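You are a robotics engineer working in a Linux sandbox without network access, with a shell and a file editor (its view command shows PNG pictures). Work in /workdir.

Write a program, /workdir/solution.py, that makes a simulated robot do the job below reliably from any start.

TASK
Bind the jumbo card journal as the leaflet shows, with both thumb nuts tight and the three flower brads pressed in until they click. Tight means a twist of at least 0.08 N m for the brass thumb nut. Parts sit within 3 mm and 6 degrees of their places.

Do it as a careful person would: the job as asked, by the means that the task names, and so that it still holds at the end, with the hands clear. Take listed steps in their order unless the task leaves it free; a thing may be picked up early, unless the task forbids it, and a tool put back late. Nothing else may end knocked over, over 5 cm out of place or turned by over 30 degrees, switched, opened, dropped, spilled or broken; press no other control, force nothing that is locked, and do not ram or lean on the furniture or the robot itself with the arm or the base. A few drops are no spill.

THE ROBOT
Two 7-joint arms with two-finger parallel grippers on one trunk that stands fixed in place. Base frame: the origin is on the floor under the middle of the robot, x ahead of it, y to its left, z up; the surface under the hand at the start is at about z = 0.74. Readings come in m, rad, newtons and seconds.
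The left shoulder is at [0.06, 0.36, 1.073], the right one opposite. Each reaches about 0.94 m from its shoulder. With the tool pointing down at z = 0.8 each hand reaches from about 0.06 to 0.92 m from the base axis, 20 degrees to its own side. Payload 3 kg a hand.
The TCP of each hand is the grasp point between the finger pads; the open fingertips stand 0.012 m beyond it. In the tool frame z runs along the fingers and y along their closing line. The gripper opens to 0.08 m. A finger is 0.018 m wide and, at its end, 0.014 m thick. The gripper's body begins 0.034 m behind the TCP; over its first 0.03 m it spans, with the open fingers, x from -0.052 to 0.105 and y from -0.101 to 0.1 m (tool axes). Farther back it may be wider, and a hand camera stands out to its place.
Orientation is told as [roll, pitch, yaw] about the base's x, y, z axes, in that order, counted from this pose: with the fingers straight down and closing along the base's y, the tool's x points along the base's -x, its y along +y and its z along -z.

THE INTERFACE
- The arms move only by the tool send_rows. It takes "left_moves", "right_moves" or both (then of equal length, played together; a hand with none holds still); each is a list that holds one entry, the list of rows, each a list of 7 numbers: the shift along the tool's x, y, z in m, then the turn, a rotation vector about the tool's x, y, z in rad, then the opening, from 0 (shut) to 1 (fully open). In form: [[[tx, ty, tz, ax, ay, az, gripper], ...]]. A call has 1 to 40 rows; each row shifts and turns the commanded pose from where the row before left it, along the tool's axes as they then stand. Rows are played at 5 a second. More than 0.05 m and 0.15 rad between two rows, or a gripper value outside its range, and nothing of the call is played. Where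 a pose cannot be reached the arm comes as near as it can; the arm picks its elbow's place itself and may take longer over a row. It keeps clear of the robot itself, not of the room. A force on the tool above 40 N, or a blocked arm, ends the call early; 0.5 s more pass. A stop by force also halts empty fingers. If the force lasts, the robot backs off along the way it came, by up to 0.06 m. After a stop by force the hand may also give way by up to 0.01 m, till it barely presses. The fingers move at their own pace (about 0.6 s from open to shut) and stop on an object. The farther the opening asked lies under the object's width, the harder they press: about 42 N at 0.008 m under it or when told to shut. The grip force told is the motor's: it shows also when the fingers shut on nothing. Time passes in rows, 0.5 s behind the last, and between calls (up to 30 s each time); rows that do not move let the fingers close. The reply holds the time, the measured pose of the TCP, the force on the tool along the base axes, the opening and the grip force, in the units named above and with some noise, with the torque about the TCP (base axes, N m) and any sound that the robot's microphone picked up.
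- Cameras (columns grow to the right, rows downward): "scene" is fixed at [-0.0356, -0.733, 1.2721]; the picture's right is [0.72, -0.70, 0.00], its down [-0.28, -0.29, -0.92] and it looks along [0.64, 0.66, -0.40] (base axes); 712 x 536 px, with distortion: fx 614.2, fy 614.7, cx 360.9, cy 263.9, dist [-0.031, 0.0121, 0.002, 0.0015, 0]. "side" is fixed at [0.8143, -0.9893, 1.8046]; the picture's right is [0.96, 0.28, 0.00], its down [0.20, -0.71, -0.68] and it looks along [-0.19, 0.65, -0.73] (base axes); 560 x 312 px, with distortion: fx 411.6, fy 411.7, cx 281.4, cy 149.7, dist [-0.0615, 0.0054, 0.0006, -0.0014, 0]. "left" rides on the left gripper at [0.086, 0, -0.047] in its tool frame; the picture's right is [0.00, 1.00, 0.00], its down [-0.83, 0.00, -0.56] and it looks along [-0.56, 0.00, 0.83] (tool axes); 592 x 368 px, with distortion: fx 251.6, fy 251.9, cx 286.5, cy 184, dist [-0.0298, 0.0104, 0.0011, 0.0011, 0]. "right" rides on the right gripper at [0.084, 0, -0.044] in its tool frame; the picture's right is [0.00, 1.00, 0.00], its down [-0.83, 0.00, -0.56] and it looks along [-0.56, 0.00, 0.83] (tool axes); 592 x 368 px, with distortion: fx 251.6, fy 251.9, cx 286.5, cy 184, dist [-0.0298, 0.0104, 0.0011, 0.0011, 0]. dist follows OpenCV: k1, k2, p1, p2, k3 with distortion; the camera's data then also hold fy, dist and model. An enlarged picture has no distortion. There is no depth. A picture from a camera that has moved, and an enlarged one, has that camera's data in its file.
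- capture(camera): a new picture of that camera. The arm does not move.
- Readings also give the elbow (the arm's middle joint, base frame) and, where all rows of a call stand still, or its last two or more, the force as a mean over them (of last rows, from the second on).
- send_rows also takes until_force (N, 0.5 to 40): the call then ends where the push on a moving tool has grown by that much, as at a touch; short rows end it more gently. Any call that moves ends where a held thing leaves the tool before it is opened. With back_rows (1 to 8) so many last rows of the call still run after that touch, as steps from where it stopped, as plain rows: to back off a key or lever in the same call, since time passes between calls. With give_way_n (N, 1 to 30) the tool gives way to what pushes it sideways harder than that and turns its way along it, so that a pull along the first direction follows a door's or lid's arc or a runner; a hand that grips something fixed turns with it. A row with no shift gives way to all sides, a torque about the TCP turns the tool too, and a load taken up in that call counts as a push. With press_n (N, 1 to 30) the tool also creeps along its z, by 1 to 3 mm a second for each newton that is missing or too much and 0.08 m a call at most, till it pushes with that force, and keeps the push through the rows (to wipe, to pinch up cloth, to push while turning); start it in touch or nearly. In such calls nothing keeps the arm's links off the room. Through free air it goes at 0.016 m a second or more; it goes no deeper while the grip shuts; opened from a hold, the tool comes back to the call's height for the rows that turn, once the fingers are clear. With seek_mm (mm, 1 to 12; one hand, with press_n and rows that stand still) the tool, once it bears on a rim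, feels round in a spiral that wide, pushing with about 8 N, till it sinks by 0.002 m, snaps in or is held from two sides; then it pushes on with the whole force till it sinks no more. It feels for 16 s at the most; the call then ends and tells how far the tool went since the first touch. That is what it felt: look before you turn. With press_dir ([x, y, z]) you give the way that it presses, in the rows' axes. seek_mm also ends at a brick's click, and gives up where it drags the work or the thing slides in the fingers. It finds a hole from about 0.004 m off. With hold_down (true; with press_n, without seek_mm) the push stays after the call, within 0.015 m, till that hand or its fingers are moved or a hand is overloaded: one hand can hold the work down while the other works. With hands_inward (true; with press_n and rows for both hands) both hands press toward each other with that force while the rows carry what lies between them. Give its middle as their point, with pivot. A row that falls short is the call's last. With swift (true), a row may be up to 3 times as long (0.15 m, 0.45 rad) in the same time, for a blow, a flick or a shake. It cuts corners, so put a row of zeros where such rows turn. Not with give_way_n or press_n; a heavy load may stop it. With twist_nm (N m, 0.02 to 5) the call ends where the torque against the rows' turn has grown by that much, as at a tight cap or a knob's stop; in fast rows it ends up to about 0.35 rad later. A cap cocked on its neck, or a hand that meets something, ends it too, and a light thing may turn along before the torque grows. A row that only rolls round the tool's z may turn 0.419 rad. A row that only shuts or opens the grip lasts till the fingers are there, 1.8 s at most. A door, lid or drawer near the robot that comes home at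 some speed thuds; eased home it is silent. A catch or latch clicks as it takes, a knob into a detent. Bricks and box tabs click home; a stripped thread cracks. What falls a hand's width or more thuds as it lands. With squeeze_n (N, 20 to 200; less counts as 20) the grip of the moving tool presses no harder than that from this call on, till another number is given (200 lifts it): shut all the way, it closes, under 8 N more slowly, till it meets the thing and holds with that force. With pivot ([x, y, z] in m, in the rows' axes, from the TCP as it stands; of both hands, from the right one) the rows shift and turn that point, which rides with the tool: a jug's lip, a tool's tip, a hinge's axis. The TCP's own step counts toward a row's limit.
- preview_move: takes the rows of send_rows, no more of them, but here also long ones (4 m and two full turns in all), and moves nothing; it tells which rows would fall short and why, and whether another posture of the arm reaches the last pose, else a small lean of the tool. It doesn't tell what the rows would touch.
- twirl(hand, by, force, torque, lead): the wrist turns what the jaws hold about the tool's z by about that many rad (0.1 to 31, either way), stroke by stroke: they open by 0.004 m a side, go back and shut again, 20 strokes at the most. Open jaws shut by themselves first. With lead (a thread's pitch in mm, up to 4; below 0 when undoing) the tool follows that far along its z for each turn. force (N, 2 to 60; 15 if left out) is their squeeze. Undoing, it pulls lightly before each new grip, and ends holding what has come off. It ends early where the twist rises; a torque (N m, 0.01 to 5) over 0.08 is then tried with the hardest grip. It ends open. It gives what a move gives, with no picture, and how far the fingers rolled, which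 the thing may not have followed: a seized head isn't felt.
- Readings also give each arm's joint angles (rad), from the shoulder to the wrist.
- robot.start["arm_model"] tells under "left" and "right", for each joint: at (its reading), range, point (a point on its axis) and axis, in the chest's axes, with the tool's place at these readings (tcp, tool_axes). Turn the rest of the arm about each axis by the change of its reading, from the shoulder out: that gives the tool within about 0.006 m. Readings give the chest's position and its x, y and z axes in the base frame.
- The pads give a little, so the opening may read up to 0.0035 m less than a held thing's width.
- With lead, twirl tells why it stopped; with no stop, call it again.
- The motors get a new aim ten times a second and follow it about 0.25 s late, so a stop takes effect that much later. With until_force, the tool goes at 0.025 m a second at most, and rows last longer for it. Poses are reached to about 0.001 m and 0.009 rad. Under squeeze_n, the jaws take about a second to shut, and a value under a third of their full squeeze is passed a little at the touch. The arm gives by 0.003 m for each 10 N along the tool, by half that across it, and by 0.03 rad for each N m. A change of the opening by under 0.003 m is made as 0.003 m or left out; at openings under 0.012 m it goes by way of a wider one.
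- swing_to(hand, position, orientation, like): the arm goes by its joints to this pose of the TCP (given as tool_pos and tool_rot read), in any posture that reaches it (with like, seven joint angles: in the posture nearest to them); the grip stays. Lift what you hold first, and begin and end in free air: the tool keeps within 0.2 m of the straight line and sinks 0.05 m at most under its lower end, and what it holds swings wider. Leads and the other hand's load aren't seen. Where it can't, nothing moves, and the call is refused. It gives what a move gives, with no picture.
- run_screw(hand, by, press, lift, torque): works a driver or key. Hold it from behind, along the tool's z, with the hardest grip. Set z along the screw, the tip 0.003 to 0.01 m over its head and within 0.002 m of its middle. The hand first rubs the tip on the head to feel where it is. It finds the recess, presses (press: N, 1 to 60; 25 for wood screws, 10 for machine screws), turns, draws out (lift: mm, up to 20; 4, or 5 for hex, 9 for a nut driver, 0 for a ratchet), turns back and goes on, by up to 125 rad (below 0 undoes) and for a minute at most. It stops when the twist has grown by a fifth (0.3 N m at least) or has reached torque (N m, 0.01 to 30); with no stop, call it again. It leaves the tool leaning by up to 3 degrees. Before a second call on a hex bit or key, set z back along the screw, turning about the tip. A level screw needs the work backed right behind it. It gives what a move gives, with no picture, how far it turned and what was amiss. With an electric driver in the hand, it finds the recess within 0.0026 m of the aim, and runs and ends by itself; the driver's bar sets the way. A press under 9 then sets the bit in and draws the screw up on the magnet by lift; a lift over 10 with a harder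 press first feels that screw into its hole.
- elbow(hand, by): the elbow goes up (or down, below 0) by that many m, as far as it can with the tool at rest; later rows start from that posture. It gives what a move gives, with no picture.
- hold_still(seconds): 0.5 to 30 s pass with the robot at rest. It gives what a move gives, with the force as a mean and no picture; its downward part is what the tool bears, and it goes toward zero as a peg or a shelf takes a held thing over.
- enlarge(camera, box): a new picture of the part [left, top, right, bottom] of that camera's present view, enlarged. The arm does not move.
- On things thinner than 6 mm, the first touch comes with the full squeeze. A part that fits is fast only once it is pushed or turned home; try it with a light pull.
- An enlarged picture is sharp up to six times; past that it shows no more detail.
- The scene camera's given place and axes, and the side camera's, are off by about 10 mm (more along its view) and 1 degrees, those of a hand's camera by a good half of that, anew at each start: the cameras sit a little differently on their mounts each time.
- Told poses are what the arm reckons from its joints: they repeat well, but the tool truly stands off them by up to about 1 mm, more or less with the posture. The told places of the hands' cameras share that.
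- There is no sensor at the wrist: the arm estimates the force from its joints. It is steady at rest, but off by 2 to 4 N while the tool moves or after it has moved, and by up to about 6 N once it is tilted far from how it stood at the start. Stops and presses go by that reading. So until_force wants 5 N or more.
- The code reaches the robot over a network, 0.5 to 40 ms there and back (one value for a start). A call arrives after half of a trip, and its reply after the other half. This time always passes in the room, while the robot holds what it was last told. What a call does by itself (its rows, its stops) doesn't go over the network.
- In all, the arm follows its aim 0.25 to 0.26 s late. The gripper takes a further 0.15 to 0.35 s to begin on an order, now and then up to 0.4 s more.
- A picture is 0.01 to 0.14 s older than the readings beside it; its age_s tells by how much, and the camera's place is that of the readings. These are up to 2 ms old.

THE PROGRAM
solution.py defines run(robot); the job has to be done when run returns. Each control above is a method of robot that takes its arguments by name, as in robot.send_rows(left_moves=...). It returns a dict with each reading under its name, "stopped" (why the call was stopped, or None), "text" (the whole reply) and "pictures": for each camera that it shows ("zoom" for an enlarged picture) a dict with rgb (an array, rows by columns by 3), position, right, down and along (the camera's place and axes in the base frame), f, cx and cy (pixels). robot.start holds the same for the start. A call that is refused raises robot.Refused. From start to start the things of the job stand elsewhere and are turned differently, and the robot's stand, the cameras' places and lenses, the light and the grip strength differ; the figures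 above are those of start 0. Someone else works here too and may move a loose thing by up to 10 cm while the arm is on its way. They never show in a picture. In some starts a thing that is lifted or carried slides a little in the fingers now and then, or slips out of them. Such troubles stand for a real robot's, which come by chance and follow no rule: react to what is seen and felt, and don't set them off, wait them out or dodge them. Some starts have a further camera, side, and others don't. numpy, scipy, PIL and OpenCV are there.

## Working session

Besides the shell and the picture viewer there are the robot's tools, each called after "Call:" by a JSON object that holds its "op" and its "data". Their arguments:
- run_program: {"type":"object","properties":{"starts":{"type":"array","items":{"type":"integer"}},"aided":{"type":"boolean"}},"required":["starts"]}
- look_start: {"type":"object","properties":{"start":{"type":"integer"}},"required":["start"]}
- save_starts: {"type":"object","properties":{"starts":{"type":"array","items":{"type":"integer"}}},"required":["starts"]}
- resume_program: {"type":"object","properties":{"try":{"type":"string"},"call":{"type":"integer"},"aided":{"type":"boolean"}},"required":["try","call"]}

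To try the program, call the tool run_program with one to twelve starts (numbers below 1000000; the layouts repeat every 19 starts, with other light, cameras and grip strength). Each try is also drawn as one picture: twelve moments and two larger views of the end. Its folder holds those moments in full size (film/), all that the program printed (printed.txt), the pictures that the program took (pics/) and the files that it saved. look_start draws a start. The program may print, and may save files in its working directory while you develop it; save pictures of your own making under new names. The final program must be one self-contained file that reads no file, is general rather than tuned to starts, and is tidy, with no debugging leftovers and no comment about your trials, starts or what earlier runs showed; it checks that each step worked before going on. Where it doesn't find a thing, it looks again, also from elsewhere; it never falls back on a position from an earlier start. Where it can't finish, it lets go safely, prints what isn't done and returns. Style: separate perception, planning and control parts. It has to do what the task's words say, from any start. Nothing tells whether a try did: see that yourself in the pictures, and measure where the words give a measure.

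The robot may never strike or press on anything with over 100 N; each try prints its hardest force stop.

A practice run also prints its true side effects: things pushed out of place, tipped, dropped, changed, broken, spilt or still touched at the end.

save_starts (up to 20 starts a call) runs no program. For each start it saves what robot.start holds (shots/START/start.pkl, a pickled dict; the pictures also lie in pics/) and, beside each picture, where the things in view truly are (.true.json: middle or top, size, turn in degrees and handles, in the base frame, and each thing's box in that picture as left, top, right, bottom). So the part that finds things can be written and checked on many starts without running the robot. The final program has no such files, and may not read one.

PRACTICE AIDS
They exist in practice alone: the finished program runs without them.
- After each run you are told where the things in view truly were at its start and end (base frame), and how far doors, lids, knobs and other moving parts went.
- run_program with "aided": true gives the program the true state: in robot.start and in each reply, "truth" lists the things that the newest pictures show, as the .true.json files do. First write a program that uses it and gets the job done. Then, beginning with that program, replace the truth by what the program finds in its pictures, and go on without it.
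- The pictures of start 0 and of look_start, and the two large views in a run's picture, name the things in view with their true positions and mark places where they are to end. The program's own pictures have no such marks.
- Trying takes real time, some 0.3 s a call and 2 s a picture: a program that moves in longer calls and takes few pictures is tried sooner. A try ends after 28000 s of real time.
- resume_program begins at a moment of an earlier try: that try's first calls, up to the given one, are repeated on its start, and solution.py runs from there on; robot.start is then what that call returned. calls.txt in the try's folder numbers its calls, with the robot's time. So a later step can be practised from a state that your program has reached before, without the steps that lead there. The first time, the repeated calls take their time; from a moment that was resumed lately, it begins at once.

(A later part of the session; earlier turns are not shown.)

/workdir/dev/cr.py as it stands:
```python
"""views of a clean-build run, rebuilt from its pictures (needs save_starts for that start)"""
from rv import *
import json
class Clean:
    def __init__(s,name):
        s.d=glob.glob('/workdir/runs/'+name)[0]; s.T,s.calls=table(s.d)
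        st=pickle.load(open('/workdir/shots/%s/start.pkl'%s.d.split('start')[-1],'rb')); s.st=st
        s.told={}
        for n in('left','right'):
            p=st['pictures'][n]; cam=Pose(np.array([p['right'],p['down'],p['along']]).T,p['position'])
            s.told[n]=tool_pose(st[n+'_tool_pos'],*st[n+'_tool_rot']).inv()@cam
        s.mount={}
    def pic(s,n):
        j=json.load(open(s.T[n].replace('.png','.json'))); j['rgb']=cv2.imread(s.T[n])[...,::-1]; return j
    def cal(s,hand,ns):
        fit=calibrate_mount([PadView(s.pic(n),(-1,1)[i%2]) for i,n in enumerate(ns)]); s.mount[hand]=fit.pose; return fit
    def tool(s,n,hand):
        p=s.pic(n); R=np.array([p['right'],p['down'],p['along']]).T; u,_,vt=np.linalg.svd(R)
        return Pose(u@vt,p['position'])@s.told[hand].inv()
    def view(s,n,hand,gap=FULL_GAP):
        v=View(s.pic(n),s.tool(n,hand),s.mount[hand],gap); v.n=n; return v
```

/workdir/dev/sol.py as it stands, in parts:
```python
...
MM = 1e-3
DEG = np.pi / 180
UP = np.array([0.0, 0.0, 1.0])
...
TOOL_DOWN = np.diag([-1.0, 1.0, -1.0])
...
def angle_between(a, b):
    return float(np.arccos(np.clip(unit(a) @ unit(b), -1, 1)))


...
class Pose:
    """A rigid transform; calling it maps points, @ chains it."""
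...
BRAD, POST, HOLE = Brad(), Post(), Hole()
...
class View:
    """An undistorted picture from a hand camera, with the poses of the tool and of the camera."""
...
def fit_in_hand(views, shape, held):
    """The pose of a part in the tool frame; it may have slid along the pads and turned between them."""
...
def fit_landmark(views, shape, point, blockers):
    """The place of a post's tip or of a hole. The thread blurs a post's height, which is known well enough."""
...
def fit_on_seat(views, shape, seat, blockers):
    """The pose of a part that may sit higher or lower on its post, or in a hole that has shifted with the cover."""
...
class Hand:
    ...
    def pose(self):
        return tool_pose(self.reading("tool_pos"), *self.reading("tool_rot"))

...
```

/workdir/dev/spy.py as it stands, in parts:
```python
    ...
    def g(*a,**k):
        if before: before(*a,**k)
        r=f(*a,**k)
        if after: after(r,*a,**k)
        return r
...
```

```bash
cd /workdir; cat > /tmp/f.py <<'EOF'
from cr import *
import re
np.set_printoptions(precision=2,suppress=True)
r=Clean('027_start256'); print([n for n in r.calls if n<30],[n for n in r.calls if 1020<n<1050])
c=[n for n in r.calls if n<27]; f=r.cal('right',[c[-6],c[-5],c[-2],c[-1]]); print(f.pose.t*1e3,f.support)
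ns=[n for n in r.calls if 1022<n<1034]; vs=[r.view(n,'right') for n in ns]
h=fit_landmark(vs,HOLE,np.array([0.624,0.034,0.8058]),()); print('hole',h.pose.t*1e3,h.support)
seat=Pose(t=h.pose.t+5*MM*UP); v=r.view(1049,'right',0.02); f=fit_on_seat([v],BRAD,seat,()); print('brad',f.pose.t*1e3,(f.pose.t-seat.t)*1e3,angle_between(f.pose.axis,UP)/DEG,f.support)
for n in (1041,1043,1045):
    w=View(r.pic(n),Pose(),r.mount['right'],0.0146); g=fit_in_hand([w],BRAD,Pose(TOOL_DOWN,(0,0,7.5*MM))); print(n,'tip',(r.tool(n,'right')@g.pose)(-9*MM*UP)*1e3,g.pose.t*1e3,g.support)
A=[]
for d in sorted(glob.glob('/workdir/runs/01[79]_*')+glob.glob('/workdir/runs/02[36]_*')):
    for blk in open(d+'/log.txt').read().split('STEP ')[18:]:
        s=re.findall(r'seat (\[.*?\]) z ([\d.]+) ([\d.]+)',blk); p=re.findall(r'press \[.*, (.*?)\] (.*)',blk)
        if s and p: A.append([*eval(s[-1][0]),float(s[-1][1]),len(p),float(p[0][0]),float(p[0][1]),float(p[-1][0]),float(p[-1][1])])
A=np.array(A); print(len(A)); print(np.percentile(A,[0,2,25,50,75,98,100],axis=0)); print(A[A[:,4]>1]); print(A[A[:,2]>0.1])
EOF
dev/py /tmp/f.py
```

```text
[1, 2, 3, 4, 5, 6, 9, 10, 11, 12, 13, 14, 15, 16, 19, 20, 21, 22, 25, 26, 27, 28, 29] [1021, 1026, 1029, 1032, 1035, 1041, 1043, 1045, 1049]
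[ 90.03   3.84 -43.7 ] 1.0
hole [622.82  35.53 805.51] 1.0
brad [621.35  34.59 813.33] [-1.48 -0.94  2.82] 1.6736202682631782 0.99954337
1041 tip [623.57  34.52 833.14] [-5.6  -0.23 10.23] 0.87995887
1043 tip [618.74  31.61 808.85] [-3.47 -0.12 10.52] 0.73637635
1045 tip [620.24  33.02 804.64] [-5.28 -0.2  10.07] 0.859375
134
[[ -0.93  -1.85  -1.55 808.3    1.     3.75   4.9    3.75   4.9 ]
 [ -0.52  -0.61  -1.19 808.87   1.     4.04   6.37   4.04   6.37]
 [ -0.08  -0.18  -0.79 809.8    1.     4.8    8.3    4.87   8.83]
 [  0.17  -0.04  -0.62 810.     1.     5.09   9.25   5.33  10.7 ]
 [  0.35   0.14  -0.37 810.2    2.     5.43  10.47   7.3   12.75]
 [  0.81   0.51   0.25 811.     3.     6.18  12.84   9.53  17.53]
 [  1.15   0.64   0.35 813.     3.     6.5   16.     9.85  19.6 ]]
[[  0.15  -0.02  -0.97 809.6    2.     6.1   11.2    7.6   13.4 ]
 [  0.01  -0.12  -0.89 809.5    2.     5.64   9.     7.34  12.1 ]
 [  0.1    0.3   -0.29 809.8    3.     5.02   6.6    9.42  17.5 ]
 [  0.23   0.41  -0.31 809.9    2.     5.09   8.9    6.49  12.6 ]
 [  0.21  -0.09  -0.45 810.3    2.     5.24  10.1    7.34  15.  ]
 [  0.67   0.01  -0.8  809.1    2.     5.42   9.1    7.62  14.5 ]
 [  0.34   0.05  -0.55 809.7    2.     5.23   8.5    7.23  11.3 ]
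 [  0.09  -0.07  -0.26 809.5    2.     4.79   8.5    6.99  13.6 ]
 [ -0.06   0.23  -0.52 810.4    2.     5.82   8.7    7.42  12.4 ]
 [  0.32   0.1   -0.21 810.1    2.     4.89   9.     6.29  10.5 ]
 [  0.17  -0.06  -0.72 810.2    2.     5.44  11.2    7.44  15.5 ]
 [  0.39   0.21  -0.94 809.4    2.     6.12  10.1    7.82  16.4 ]
 [  0.29   0.12  -0.56 810.2    2.     6.21   8.4    7.31  13.1 ]
 [ -0.34   0.1   -0.73 809.8    2.     5.98   8.6    7.78  10.  ]
 [  0.13   0.14   0.27 810.1    2.     4.57   7.2    6.77  11.5 ]
 [ -0.27   0.32  -0.9  809.4    2.     5.98   9.3    7.38  11.3 ]
 [ -0.25   0.19  -0.37 809.4    3.     5.51   9.7    9.51  17.5 ]
 [  0.24  -0.19  -0.79 808.8    2.     5.29   8.9    7.49  13.7 ]
 [ -0.26   0.04  -0.42 810.1    2.     5.9    9.1    7.4   13.2 ]
 [  0.64  -0.3   -0.6  810.3    2.     5.43   9.8    7.33  14.6 ]
 [  0.55  -0.05  -0.51 810.7    2.     5.49   8.8    7.29  13.6 ]
 [  0.41  -0.15  -0.45 810.6    2.     4.96   8.1    7.16  12.8 ]
 [ -0.22  -0.05  -0.69 810.2    2.     5.81  10.9    7.61  13.1 ]
 [  0.52  -0.16  -0.22 809.6    2.     5.34  10.6    7.84  14.3 ]
 [  0.13  -0.16  -0.93 810.2    2.     5.46   9.6    7.46  15.7 ]
 [ -0.5    0.05   0.06 810.     2.     4.84   9.3    6.44  13.1 ]
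 [  0.29  -0.31   0.24 810.8    2.     4.34   9.8    6.44  19.6 ]
 [ -0.51   0.18  -0.96 810.2    2.     5.75  10.7    7.75  16.2 ]
 [  0.09   0.07  -0.64 809.4    2.     5.24  10.6    7.64  15.6 ]
 [ -0.04  -0.09  -0.69 809.8    3.     4.64   9.2    9.34  16.2 ]
 [  0.32  -0.25  -0.67 810.3    2.     5.62   8.     7.82  12.5 ]
 [ -0.77   0.53  -0.69 810.2    2.     6.17  11.1    7.77  13.6 ]
 [ -0.17   0.03  -0.68 810.2    2.     5.74   7.3    7.44  11.4 ]
 [ -0.14   0.19  -0.42 810.3    2.     4.79   9.1    6.59  17.6 ]
 [ -0.21  -0.03  -0.55 810.1    2.     5.66   8.     7.36  11.7 ]
 [  0.5   -0.25  -0.81 810.5    2.     4.64   9.8    6.64   8.5 ]
 [ -0.22  -0.01  -1.01 809.9    2.     6.22  10.2    7.62  12.  ]
 [  0.2   -0.26  -0.7  809.9    2.     4.86   8.7    6.36  11.8 ]
 [  0.42  -0.07  -0.37 810.2    2.     6.03  10.5    7.63  15.1 ]
 [  0.27  -0.01  -0.29 810.     2.     5.6    9.3    7.7   13.7 ]
 [  0.47  -0.11  -0.18 811.1    3.     4.96   8.     9.56  13.9 ]
 [  0.62  -1.85   0.35 813.     2.     4.83   6.5    6.53   8.7 ]
 [ -0.1    0.13  -0.28 809.9    2.     4.86  11.9    7.36  15.8 ]
 [  0.15  -0.16  -0.33 810.     2.     5.61   7.6    7.21  11.6 ]
 [  0.16  -0.31  -0.67 810.     2.     5.01   9.4    6.51  11.8 ]
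 [  0.48  -0.31  -0.74 809.9    2.     5.67  11.6    7.67  17.9 ]
 [  0.19  -0.7   -0.98 809.9    3.     5.87   7.9    9.77  14.6 ]
 [  0.32   0.2   -0.77 810.     2.     4.87   9.3    6.77   9.4 ]
 [ -0.53  -0.12  -0.4  810.2    2.     6.1   11.8    7.6   14.  ]
 [  0.46  -0.15  -0.27 810.3    3.     5.65   8.7    9.85  11.6 ]
 [ -0.07   0.17  -0.86 809.4    2.     5.09   6.6    6.89   9.1 ]
 [  0.72  -0.08  -0.16 810.7    2.     5.03   8.4    6.53  11.4 ]
 [  0.82  -0.56  -0.57 809.9    2.     4.84   9.3    6.44  12.  ]]
[[  0.13   0.14   0.27 810.1    2.     4.57   7.2    6.77  11.5 ]
 [  0.29  -0.31   0.24 810.8    2.     4.34   9.8    6.44  19.6 ]
 [  0.62  -1.85   0.35 813.     2.     4.83   6.5    6.53   8.7 ]
 [  0.23  -0.23   0.29 810.7    1.     4.81   9.5    4.81   9.5 ]]
```

```bash
cd /workdir && ls && ls src dev && diff -r src src_027 && echo same && cat src/46_handling.py
```

```text
dev
pics
runs
shots
solution.py
src
src_019
src_020
src_023
src_026
src_027
start0
dev:
base0.py
base1.py
build.sh
cal0.py
cal1.pkl
cal1.py
cal2.pkl
cal2.py
close0.pkl
close1.pkl
close13.pkl
close15.pkl
close17.pkl
close3.pkl
close4.pkl
close5.pkl
close6.pkl
close7.pkl
close8.pkl
close9.pkl
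cr.py
dimfit.py
dimfit2.py
e_208.py
e_208b.py
e_208c.py
e_208d.py
e_208e.py
e_210.py
e_212.py
e_37.py
e_ba.py
e_close.py
e_close2.py
e_dead.py
e_gap.py
e_list.py
e_map.py
e_marks.py
e_nuts.py
e_plan.py
e_post.py
e_postz.py
e_rec.py
e_recset.py
e_rest.py
e_rest2.py
e_room.py
e_shut.py
e_survey.py
e_told.py
e_zoff.py
ed.py
ends.py
log.py
mock.py
mont.py
orb.py
ortho.py
pad.pkl
padfit.py
pic.py
py
recsum.sh
rv.py
sol.py
solution_020.py
solution_027.py
spy.py
t_cal.py
t_clear.py
t_close.py
t_level.py
t_orbit.py
t_phys.py
t_post.py
t_press.py
t_run1.py
t_run2.py
t_run3.py
t_survey.py
torque.py
unused.py

src:
00_head.py
10_geometry.py
15_kit.py
20_views.py
22_survey.py
24_parts.py
26_fits.py
30_paths.py
32_grasps.py
34_steps.py
40_hand.py
42_arms.py
44_lookout.py
46_handling.py
50_job.py
same
# ----------------------------------------------------------------------------
# Control: handling a part
# ----------------------------------------------------------------------------

APPROACH = 0.03
HOVER = 4 * MM
SQUEEZE = 35.0
TOUCH_FORCE = 11.0


class Handling:
    """One transfer of a part, from taking hold to letting go. The part's pose follows the hand that holds it."""

    def __init__(self, arms, scene, transfer):
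        self.arms, self.scene, self.hand = arms, scene, arms.take(transfer.grasp.side)
        self.part, self.grasp, self.place = transfer.part, transfer.grasp, transfer.place
        self.shape, self.held = transfer.part.shape, transfer.grasp.held

    @property
    def holding(self):
        return self.hand.opening == 0 and -4.5 * MM < self.hand.gap - self.grasp.width < 2 * MM

    def check_hold(self):
        self.part.pose = self.hand.pose @ self.held
        if not self.holding:
            raise Mishap("it slipped out of the fingers")

    def carry_to(self, tool):
        try:
            self.arms.travel(self.hand, tool, self.held(self.shape.points))
        finally:
            self.check_hold()

    def pick(self):
        hand, part = self.hand, self.part
        hand.opening = self.grasp.opening
        self.arms.travel(hand, self.grasp.tool.raised(APPROACH))
        view = hand.look(part.pose.t, 0.06 if isinstance(self.shape, Card) else 0.016)
        fit = fit_below(view, part, self.scene.solids_near(part.pose.t, part))
        if fit.support < FAIR_SUPPORT:
            raise Mishap("it no longer lies where it was seen")
        tool = self.grasp.tool.shifted(fit.pose.t - part.pose.t)
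        hand.move(tool.raised(APPROACH / 2), tool, speed=0.025, until_force=TOUCH_FORCE)
        if np.linalg.norm(hand.pose.t - tool.t) > 2.5 * MM:
            raise Mishap("the fingers met something beside it")
        hand.shut(SQUEEZE)
        if not self.holding:
            raise Mishap("the fingers did not close on it")
        self.scene.loose.remove(part)
        hand.move(tool.raised(APPROACH), speed=0.06)
        self.check_hold()

    def look_at_hold(self):
        """Update how the part sits in the fingers; tells how far that is from what was believed."""
        if isinstance(self.shape, Card):
            views = [self.hand.look_in_hand(point, 0.035) for point in self.held(np.vstack([POSTS, np.zeros(3)]))]
        else:
            views = [self.hand.look_in_hand(self.held.t, 0.018)]
        fit = fit_in_hand(views, self.shape, self.held)
        if fit.support < FAIR_SUPPORT:
            raise Mishap("it sits unclearly in the fingers")
        before, self.held = self.held, fit.pose
        return displacement(before, self.held, self.shape.points)

    def tool_for(self, step, seat):
        """The tool pose that puts the part on its measured seat as it is held now."""
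        goal, solids = self.scene.goal(step), self.scene.solids()
        _, tool = plan_place(self.hand.side, self.shape, self.held, self.grasp.width, goal, solids, self.place)
        if tool is None:
            raise Mishap("it cannot be fitted as it is held")
        self.place = tool
        return seat @ goal.inv() @ tool

    def line_up(self, step, seat, height):
        """Hold the part at that height over its seat, until a look shows that it has stayed put in the fingers."""
        self.carry_to(self.place.at_height(OVER_POSTS_Z))
        self.look_at_hold()
        tool = self.tool_for(step, seat)
        for _ in range(4):
            if np.linalg.norm(rotation_between(self.hand.pose, tool)) > 0.3:
                self.carry_to(tool.at_height(OVER_POSTS_Z))
            self.hand.move(tool.raised(height + HOVER), tool.raised(height), speed=0.04)
            self.check_hold()
            self.look_at_hold()
            before, tool = tool, self.tool_for(step, seat)
            if separation(before, tool) < 3 * MM:
                return tool
        raise Mishap("it keeps sliding in the fingers")

    def lower(self, tool, path):
        """Follow a path down towards a tool pose with care; tells whether the hand got to its end or to that pose."""
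        self.hand.follow(path, until_force=TOUCH_FORCE)
        self.check_hold()
        return self.hand.pose.t[2] < max(path[-1].t[2] + 1.5 * MM, tool.t[2] + HEIGHT_DOUBT)

    def thread(self, tool, descent):
        """Circle down past the place where the part can catch, more widely if it does; tells whether it got past."""
        path = straight_down(tool, descent.entry + HOVER, descent.catch, 2.5 * MM)
        if self.lower(tool, path + wiggle(tool, descent.catch, descent.clear, (0.6 * MM, 0.6 * MM), 3)):
            return True
        caught = self.hand.pose.t[2] - tool.t[2]
        below = max(caught - 4 * MM, descent.clear)
        path = wiggle(tool, caught + MM, below, (0.8 * MM, 2 * MM), 5)
        return self.lower(tool, path + straight_down(tool, below, descent.clear, MM))

    def descend(self, tool, descent):
        """Lower the part; tells whether to let it go. Lifting a nut that has bitten would lift the journal too."""
        if not self.thread(tool, descent) or (self.shape is not NUT and self.look_at_hold() > 2.5 * MM):
            return False
        return self.lower(tool, straight_down(tool, descent.clear + MM, descent.release, 4 * MM)) or self.shape is NUT

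    def insert(self, step, seat):
        descent = plan_descent(step)
        for _ in range(3):
            tool = self.line_up(step, seat, descent.entry + HOVER)
            if self.descend(tool, descent):
                self.let_go()
                self.part.pose = seat
                return
            self.hand.move(tool.raised(descent.entry + 2 * HOVER), speed=0.03)
        raise Mishap("it does not go into its place")

    def set_down(self):
        """Put the part on a free spot, as nearly upright as the hold allows."""
        solids = self.scene.solids()
        spots = free_spots(self.shape, solids)
        tool = plan_set_down(self.hand.side, self.shape, self.held, self.grasp.width, spots, solids) or self.grasp.tool
        self.carry_to(tool.raised(APPROACH))
        self.lower(tool, straight_down(tool, APPROACH, 4 * MM, 5 * MM) + straight_down(tool, 4 * MM, 0, 2 * MM))
        self.let_go()

    def let_go(self):
        self.hand.open_to(self.grasp.width + RELEASE_PLAY)
        self.rise()

    def rise(self):
        self.hand.move(self.hand.aim.at_height(max(self.hand.pose.t[2], OVER_POSTS_Z)), speed=0.1)

    def abandon(self):
        """Leave the part lying safely and take the hand out of the way."""
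        if self.holding:
            self.rise()
            with suppress(Mishap):
                self.set_down()
        if self.hand.opening == 0:
            self.hand.open_to(self.grasp.opening)
        self.rise()
        if self.part not in self.scene.loose:
            self.part.pose = self.scene.fallen(self.part)


# ----------------------------------------------------------------------------
# Control: fastening
# ----------------------------------------------------------------------------

NUT_GRIP = 7.5 * MM
NUT_OPENING = 0.029
NUT_STROKE = 4.4
# A weak grip slips before the first of these torques; all of them are well over what counts as tight.
NUT_TORQUES = (0.2, 0.16, 0.13)
HARDEST_PRESS = 31.0


class NutTurning:
    """Winds a nut that rests on its post down the thread, and twists it tight."""

    def __init__(self, arms, nut, seat):
        hand = arms.nearest(nut.pose.t)
        if stretch(hand.side, tool_pose(nut.pose.t)) > LONGEST_STRETCH - 5 * MM:
            hand = arms.take(min(arms.hands, key=lambda side: stretch(side, tool_pose(nut.pose.t))))
        self.arms, self.hand, self.nut = arms, hand, nut
        self.end = Pose(t=nut.pose.t).at_height(seat.t[2] + NUT_DROP - THREAD_LENGTH)

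    def grip(self, roll):
        side, middle = self.hand.side, self.nut.pose.t
        yaw = bearing(side, middle) - side * np.pi / 4 + roll
        return leaned_into_reach(side, tool_pose(middle + NUT_GRIP * UP, yaw=yaw), middle)

    def way_left(self):
        """How far the nut is seen to be from the end of the thread."""
        self.hand.settle()
        fit = fit_on_seat([self.hand.look(self.nut.pose.t, 0.02)], NUT, self.nut.pose, ())
        if fit.support < FAIR_SUPPORT:
            raise Mishap("it is not seen on its post")
        self.nut.pose = self.end.at_height(fit.pose.t[2])
        return self.nut.pose.t[2] - self.end.t[2]

    def wind_down(self):
        """Wind the nut until it is seen at the end of the thread, or near there and sinking no more."""
        way = np.inf
        for _ in range(4):
            before, way = way, self.way_left()
            strokes = min(round(way / THREAD_PITCH * 2 * np.pi / NUT_STROKE), 5)
            if strokes < 1 or before - 0.3 * MM < way < HEIGHT_DOUBT:
                break
            self.hand.move(self.grip(NUT_STROKE / 2).raised(-0.2 * MM * strokes), until_force=TOUCH_FORCE)
            for _ in range(strokes):
                self.hand.wind(NUT_STROKE, 2 * NUT.radius)

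    def twist(self, angle, **options):
        self.hand.move(self.grip(np.sign(angle)))
        reply = self.hand.twirl(by=angle, lead=float(np.sign(angle)) * THREAD_PITCH / MM, **options)
        self.hand.opening = NUT_OPENING
        return reply["stopped"] or ""

    def tighten(self):
        """Tells whether the nut took the torque at the end of the thread; one that binds before is backed off."""
        self.hand.opening = NUT_OPENING
        self.arms.travel(self.hand, self.grip(NUT_STROKE / 2).raised(APPROACH))
        for torque in NUT_TORQUES:
            self.wind_down()
            if "torque asked" in self.twist(3 * np.pi, torque=torque):
                if self.way_left() < HEIGHT_DOUBT:
                    return True
                self.twist(-3 * np.pi)
                self.hand.open_to(NUT_OPENING)
        return False


def press_brad(arms, brad):
    """Press a brad that stands in its hole with the shut fingertips, harder and harder, until it clicks."""
    hand, top = arms.nearest(brad.pose.t), brad.pose.t + (BRAD.half_height + FINGERTIP) * UP
    tool = leaned_into_reach(hand.side, tool_pose(top, yaw=tool_angles(hand.pose)[2]), brad.pose.t)
    hand.opening = 0.0
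    arms.travel(hand, tool.raised(0.01))
    idle, clicks = hand.push, arms.clicks
    for depth in np.arange(6, 32, 2.5) * MM:
        hand.move(tool.raised(-depth), speed=0.015, until_force=HARDEST_PRESS)
        if arms.clicks > clicks or hand.push - idle > HARDEST_PRESS - 3:
            break
    hand.move(tool.at_height(OVER_POSTS_Z), speed=0.06)


def straighten_cover(arms, seen, seat):
    """Take the cover by its block and ease it from where it is seen to the middle of the play that its holes leave."""
    def grip(cover):
        tool = tool_pose(cover(COVER.handle.pose.t), yaw=cover.yaw).at_height(seat.t[2] + 0.0145)
        return leaned_into_reach(hand.side, tool, seat.t)

    hand, opening = arms.nearest(seat.t), 2 * COVER.handle.half[1] + 0.012
    hand.opening = opening
    arms.travel(hand, grip(seen).raised(APPROACH))
    if not hand.move(grip(seen), speed=0.025, until_force=TOUCH_FORCE)["stopped"]:
        hand.shut(SQUEEZE)
        hand.move(grip(seat), speed=0.01, until_force=TOUCH_FORCE)
        hand.open_to(opening)
    hand.move(grip(seat).at_height(OVER_POSTS_Z), speed=0.06)
```

```bash
cd /workdir && cat src/44_lookout.py src/50_job.py
```

```text
# ----------------------------------------------------------------------------
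# Control: looking for things
# ----------------------------------------------------------------------------

SURVEY_Z = 1.11
# Rounds of camera stations: x, distance from the middle, pitch.
SURVEYS = (((0.5, 0.22, 0.45), (0.65, 0.22, 0.0)),
           ((0.56, 0.34, 0.45), (0.7, 0.3, 0.1)),
           ((0.45, 0.15, 0.45), (0.68, 0.15, 0.1)))


class Lookout:
    """Moves the hand cameras about to keep the scene up to date."""

    def __init__(self, arms, scene):
        self.arms, self.scene = arms, scene
        self.likenesses = {}

    def survey(self, stations):
        for hand in self.arms.hands.values():
            self.arms.park(hand)
        groups = []
        for (x, y, pitch), hand in product(stations, self.arms.hands.values()):
            tool = tool_pose((x, hand.side * y, SURVEY_Z), pitch=pitch) @ Pose(t=-CAMERA_PLACE)
            hand.opening = FULL_GAP
            self.arms.travel(hand, drawn_into_reach(hand.side, tool))
            groups.append(hand.look_all_over())
        return Plan(groups)

    def views_round(self, point, radius, distance=0.16):
        """Three views of a point from different sides, taken by the hand that is better placed."""
        ready = self.arms.nearest(point)
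        hand = self.arms.take(ready.side if ready.side * point[1] > -0.05 else -ready.side)
        hand.opening = FULL_GAP
        views = []
        for tool in plan_viewpoints(hand.side, hand.mount, point, self.scene.solids(), 3, distance):
            with suppress(Mishap):
                self.arms.travel(hand, tool)
                views.append(hand.look(point, radius))
        return views

    def inspect_spot(self, point):
        """Look closely at a point and add the small part that lies there to the scene."""
        views = self.views_round(point, 0.026)
        part = recognise(views, point, self.scene.solids_near(point)) if len(views) > 1 else None
        if part is None or self.scene.knows_part_at(part.pose.t, 8 * MM):
            return None
        self.scene.loose.append(part)
        return part

    def fit_card(self, part):
        views = self.views_round(part.pose.t, 0.075, 0.2)
        guesses = self.likenesses[part.kind].guesses(views) if part.kind in self.likenesses else ()
        fit = fit_lying_card(views, part, self.scene.solids_near(part.pose.t, part), guesses)
        if fit.support > GOOD_SUPPORT and part.kind not in self.likenesses:
            self.likenesses[part.kind] = Likeness(views, Part(part.kind, fit.pose))
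        return fit

    def inspect_card(self, part):
        """Look closely at a card that is not in the scene, and add it if it lies about where its pose says."""
        fit = self.fit_card(part)
        if fit.support > FAIR_SUPPORT and np.linalg.norm(fit.pose.t - part.pose.t) > 0.03:
            fit = self.fit_card(Part(part.kind, fit.pose))
        if fit.support < FAIR_SUPPORT or self.scene.knows_card_at(fit.pose):
            return None
        self.scene.loose.append(Part(part.kind, fit.pose))
        return self.scene.loose[-1]

    def inspect(self, part):
        """Look anew at a part where it was last known to be."""
        if part in self.scene.loose:
            self.scene.loose.remove(part)
        return self.inspect_card(part) if isinstance(part.shape, Card) else self.inspect_spot(part.pose.t)

    def update_cards(self, plan):
        scene = self.scene
        scene.loose = [part for part in scene.loose if isinstance(part.shape, Round)]
        for kind in CARD_HUES:
            if scene.missing()[kind]:
                fit = plan.find_card(kind, [LEAFLET.moved(scene.board), BACK_COVER.sheet.moved(scene.jig)])
                if fit.support < 0.8 and kind in self.likenesses:
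                    fit = fit_lying_card(plan.views, Part(kind, fit.pose), (), self.likenesses[kind].guesses(plan.views))
                if fit.support > FAIR_SUPPORT:
                    scene.loose.append(Part(kind, fit.pose))

    def likely_spots(self, plan, near):
        """The spots that may be unknown small parts: the clear ones first, in an order that keeps the way short."""
        def doubt(spot):
            point, rounded = spot
            distance = np.linalg.norm((point - near)[:2]) if near is not None else 0.0
            return max(0.75 - rounded, 0) + 0.2 * self.scene.on_a_card(point) + 0.5 * distance - 0.001 * point[1]

        leaflet = LEAFLET.moved(self.scene.board)
        spots = [spot for spot in plan.find_spots(self.scene.solids(*self.scene.small_parts()))
                 if in_sight([leaflet], OVERHEAD, spot[0] - 0.03 * UP)]
        return [point for point, _ in sorted(spots, key=doubt)]

    def locate_board(self, plan):
        """Find the board in the plan, then more exactly by a close look at the nearer post."""
        scene, step = self.scene, STEPS[1]
        scene.set_board(plan.find_board())
        post = scene.seat(step).t
        hand = self.arms.take(1 if post[1] > 0 else -1)
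        for yaw in bearing(hand.side, post) + np.array([0, 0.8, -0.8]):
            with suppress(Mishap):
                seat = self.measure_seat(hand, step, tool_pose(post, yaw=yaw))
                scene.set_board(scene.board.shifted((seat.t - post) * (1, 1, 0)))
                return
        raise Unfinished("the binding posts are not to be seen")

    def search(self, content, near=None, small_parts=True):
        """Survey the table, from new stations each time, and look at what may be small parts until content() holds."""
        scene = self.scene
        for stations in SURVEYS:
            plan = self.survey(stations)
            if scene.board is None:
                self.locate_board(plan)
            self.update_cards(plan)
            in_vain = 0
            for point in self.likely_spots(plan, near) if small_parts else ():
                if in_vain < 8 and not content():
                    in_vain += not scene.knows_part_at(point, 11 * MM) and not self.inspect_spot(point)
            if content():
                return

    def find_another(self, kind, near=None):
        """Search for a part of that kind which the scene does not hold yet."""
        def newcomer():
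            return next((part for part in self.scene.loose if part.kind == kind and part not in known), None)

        known, is_card = list(self.scene.loose), kind in CARD_HUES
        self.search(newcomer, near, not is_card)
        found = newcomer()
        return self.inspect(found) if found and is_card else found

    def find_again(self, part):
        """The part as it lies now, after it was set down, dropped or not found in its place."""
        found = self.inspect(part)
        if found and found.kind == part.kind:
            return found
        return self.find_another(part.kind, part.pose.t) if self.scene.missing()[part.kind] else None

    def measure_seat(self, hand, step, place):
        """Where the step's part is to sit, as seen by the hand that will put it there."""
        points = self.scene.jig(step.points)
        hand.opening = FULL_GAP
        views = []
        for tool in sorted(plan_sightings(hand.side, place), key=lambda tool: np.linalg.norm(tool.t - hand.pose.t)):
            self.arms.travel(hand, tool)
            views.append([hand.look(point - 0.005 * UP, 0.018) for point in points])
        fits = []
        for point, seen in zip(points, zip(*views)):
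            blockers = self.scene.solids_round_tip(point) if step.landmark is POST else ()
            fits.append(fit_landmark(seen, step.landmark, point, blockers))
        if min(fit.support for fit in fits) < FAIR_SUPPORT:
            raise Mishap("its place is not to be seen")
        return aligned_seat(step, self.scene.jig, np.array([fit.pose.t for fit in fits]))

    def sees_seated(self, part, step):
        """Whether a part is seen in the step's place, by a look from the nearest hand or, in doubt, from all round."""
        scene = self.scene
        seat = part.pose if scene.is_seated(step, part.pose) else scene.seat(step)
        radius = 0.08 if isinstance(part.shape, Card) else 0.02

        def shown_by(views):
            fit = fit_on_seat(views, part.shape, seat, scene.solids_near(seat.t, part))
            too_low = part.shape is not NUT and fit.pose.t[2] < seat.t[2] - 3 * MM
            if fit.support < FAIR_SUPPORT or too_low or not scene.is_seated(step, fit.pose):
                return False
            part.pose = fit.pose
            scene.loose = [other for other in scene.loose if other is not part] + [part]
            return True

        return shown_by([self.arms.nearest(seat.t).look(seat.t, radius)]) or shown_by(self.views_round(seat.t, radius))

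    def follow(self, part, step):
        """The part as it lies now, after it was handled for that step."""
        if np.linalg.norm((part.pose.t - self.scene.seat(step).t)[:2]) < 0.015 and self.sees_seated(part, step):
            return part
        return self.find_again(part)


# ----------------------------------------------------------------------------
# The job
# ----------------------------------------------------------------------------

ATTEMPTS = 14


class Job:
    """Works through the leaflet's steps, going on only when a step is seen or felt to be done."""

    def __init__(self, robot):
        self.scene = Scene()
        self.arms = Arms(robot, self.scene)
        self.lookout = Lookout(self.arms, self.scene)
        self.to_do = list(STEPS)

    def carry_out(self, step, transfer):
        """Carry out one transfer; after a mishap the part is left lying and the hand is clear of it."""
        handling = Handling(self.arms, self.scene, transfer)
        try:
            if transfer.final:
                seat = self.lookout.measure_seat(handling.hand, step, transfer.place)
                handling.pick()
                handling.insert(step, seat)
            else:
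                handling.pick()
                handling.look_at_hold()
                handling.set_down()
        except Exception as trouble:
            print(f"{transfer.part.kind}: {trouble}.")
            handling.abandon()
            raise

    def fasten(self, step, part, clicks):
        """Tighten a nut, or press a brad unless it has clicked since that count of clicks."""
        if part.shape is NUT and not NutTurning(self.arms, part, self.scene.seat(step)).tighten():
            raise Unfinished("a nut does not come tight")
        if part.shape is BRAD and self.arms.clicks == clicks:
            press_brad(self.arms, part)
            if self.arms.clicks == clicks:
                raise Mishap("it does not click")

    def put_aside(self, part, is_in_the_way):
        """Move a part to a free spot for as long as it is in the way."""
        history = []
        while part and len(history) < 4 and is_in_the_way(part):
            transfer = self.scene.removal(part, history)
            if transfer is None:
                return
            history.append(transfer)
            with suppress(Mishap):
                self.carry_out(None, transfer)
            part = self.lookout.find_again(part)

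    def make_room(self, part):
        """Look closely at a neighbour that keeps the hand from a part, and move it if it really does."""
        def blocked(_neighbour=None):
            return self.scene.removal(part) is None

        neighbour = blocked() and self.scene.hindrance(part)
        if neighbour:
            self.put_aside(self.lookout.find_again(neighbour), blocked)

    def plan(self, step, history, part):
        """The next transfer for a step; if there is none, the table is searched and room is made round its parts."""
        scene = self.scene
        transfer = scene.choose(step, history, part) or scene.choose(step, history, self.lookout.find_another(step.kind))
        for other in list(scene.loose):
            if transfer is None and other.kind == step.kind and other in scene.loose:
                self.make_room(other)
                transfer = scene.choose(step, history, other)
        return transfer

    def clear_behind_jig(self):
        """Move the small parts out from behind the jig that the growing journal would shut in."""
        for part in list(self.scene.loose):
            if part in self.scene.loose and self.scene.will_be_shut_in(part):
                with suppress(Mishap):
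                    self.make_room(part)
                    self.put_aside(part, self.scene.will_be_shut_in)

    def do_step(self, step):
        scene, clicks = self.scene, self.arms.clicks
        history, trouble = [], "it does not get to its place"
        part = next((part for part in scene.loose if part.kind == step.kind and step.kind in CARD_HUES), None)
        for _ in range(ATTEMPTS):
            try:
                part = part and self.lookout.follow(part, step)
                if part and scene.is_seated(step, part.pose):
                    self.fasten(step, part, clicks)
                    scene.count_as_fitted(step, part)
                    return
                transfer = self.plan(step, history, part)
                if transfer is None:
                    raise Unfinished(f"{step.kind}: it is not found where a hand can take it")
                part = transfer.part
                history.append(transfer)
                self.carry_out(step, transfer)
            except Mishap as mishap:
                trouble = str(mishap)
        raise Unfinished(f"{step.kind}: {trouble}")

    def square_up(self):
        """Straighten the front cover if fastening has pushed it aside."""
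        cover = next(part for part in self.scene.fitted if part.shape is COVER)
        for _ in range(2):
            with suppress(Mishap):
                fit = self.lookout.fit_card(cover)
                seen = flat_pose(fit.pose.t, fit.pose.yaw).at_height(cover.pose.t[2])
                if fit.support < FAIR_SUPPORT or not 1.5 * MM < displacement(seen, cover.pose, BRAD_HOLES) < 8 * MM:
                    return
                straighten_cover(self.arms, seen, cover.pose)

    def bind(self):
        for hand in self.arms.hands.values():
            self.arms.calibrate(hand)
        self.lookout.search(lambda: not self.scene.missing())
        while self.to_do:
            if self.to_do[0].kind in CARD_HUES:
                self.clear_behind_jig()
            self.do_step(self.to_do[0])
            self.to_do.pop(0)
        self.square_up()

    def withdraw(self):
        for hand in self.arms.hands.values():
            with suppress(Mishap):
                self.arms.park(hand)


def run(robot):
    job = Job(robot)
    try:
        job.bind()
        print("The journal is bound: both nuts are tight and the three brads have clicked.")
    except Exception as trouble:
        undone = ", ".join(step.kind for step in job.to_do) or "squaring up the cover"
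        print(f"Stopped ({trouble}). Not done: {undone}.")
    job.withdraw()
```

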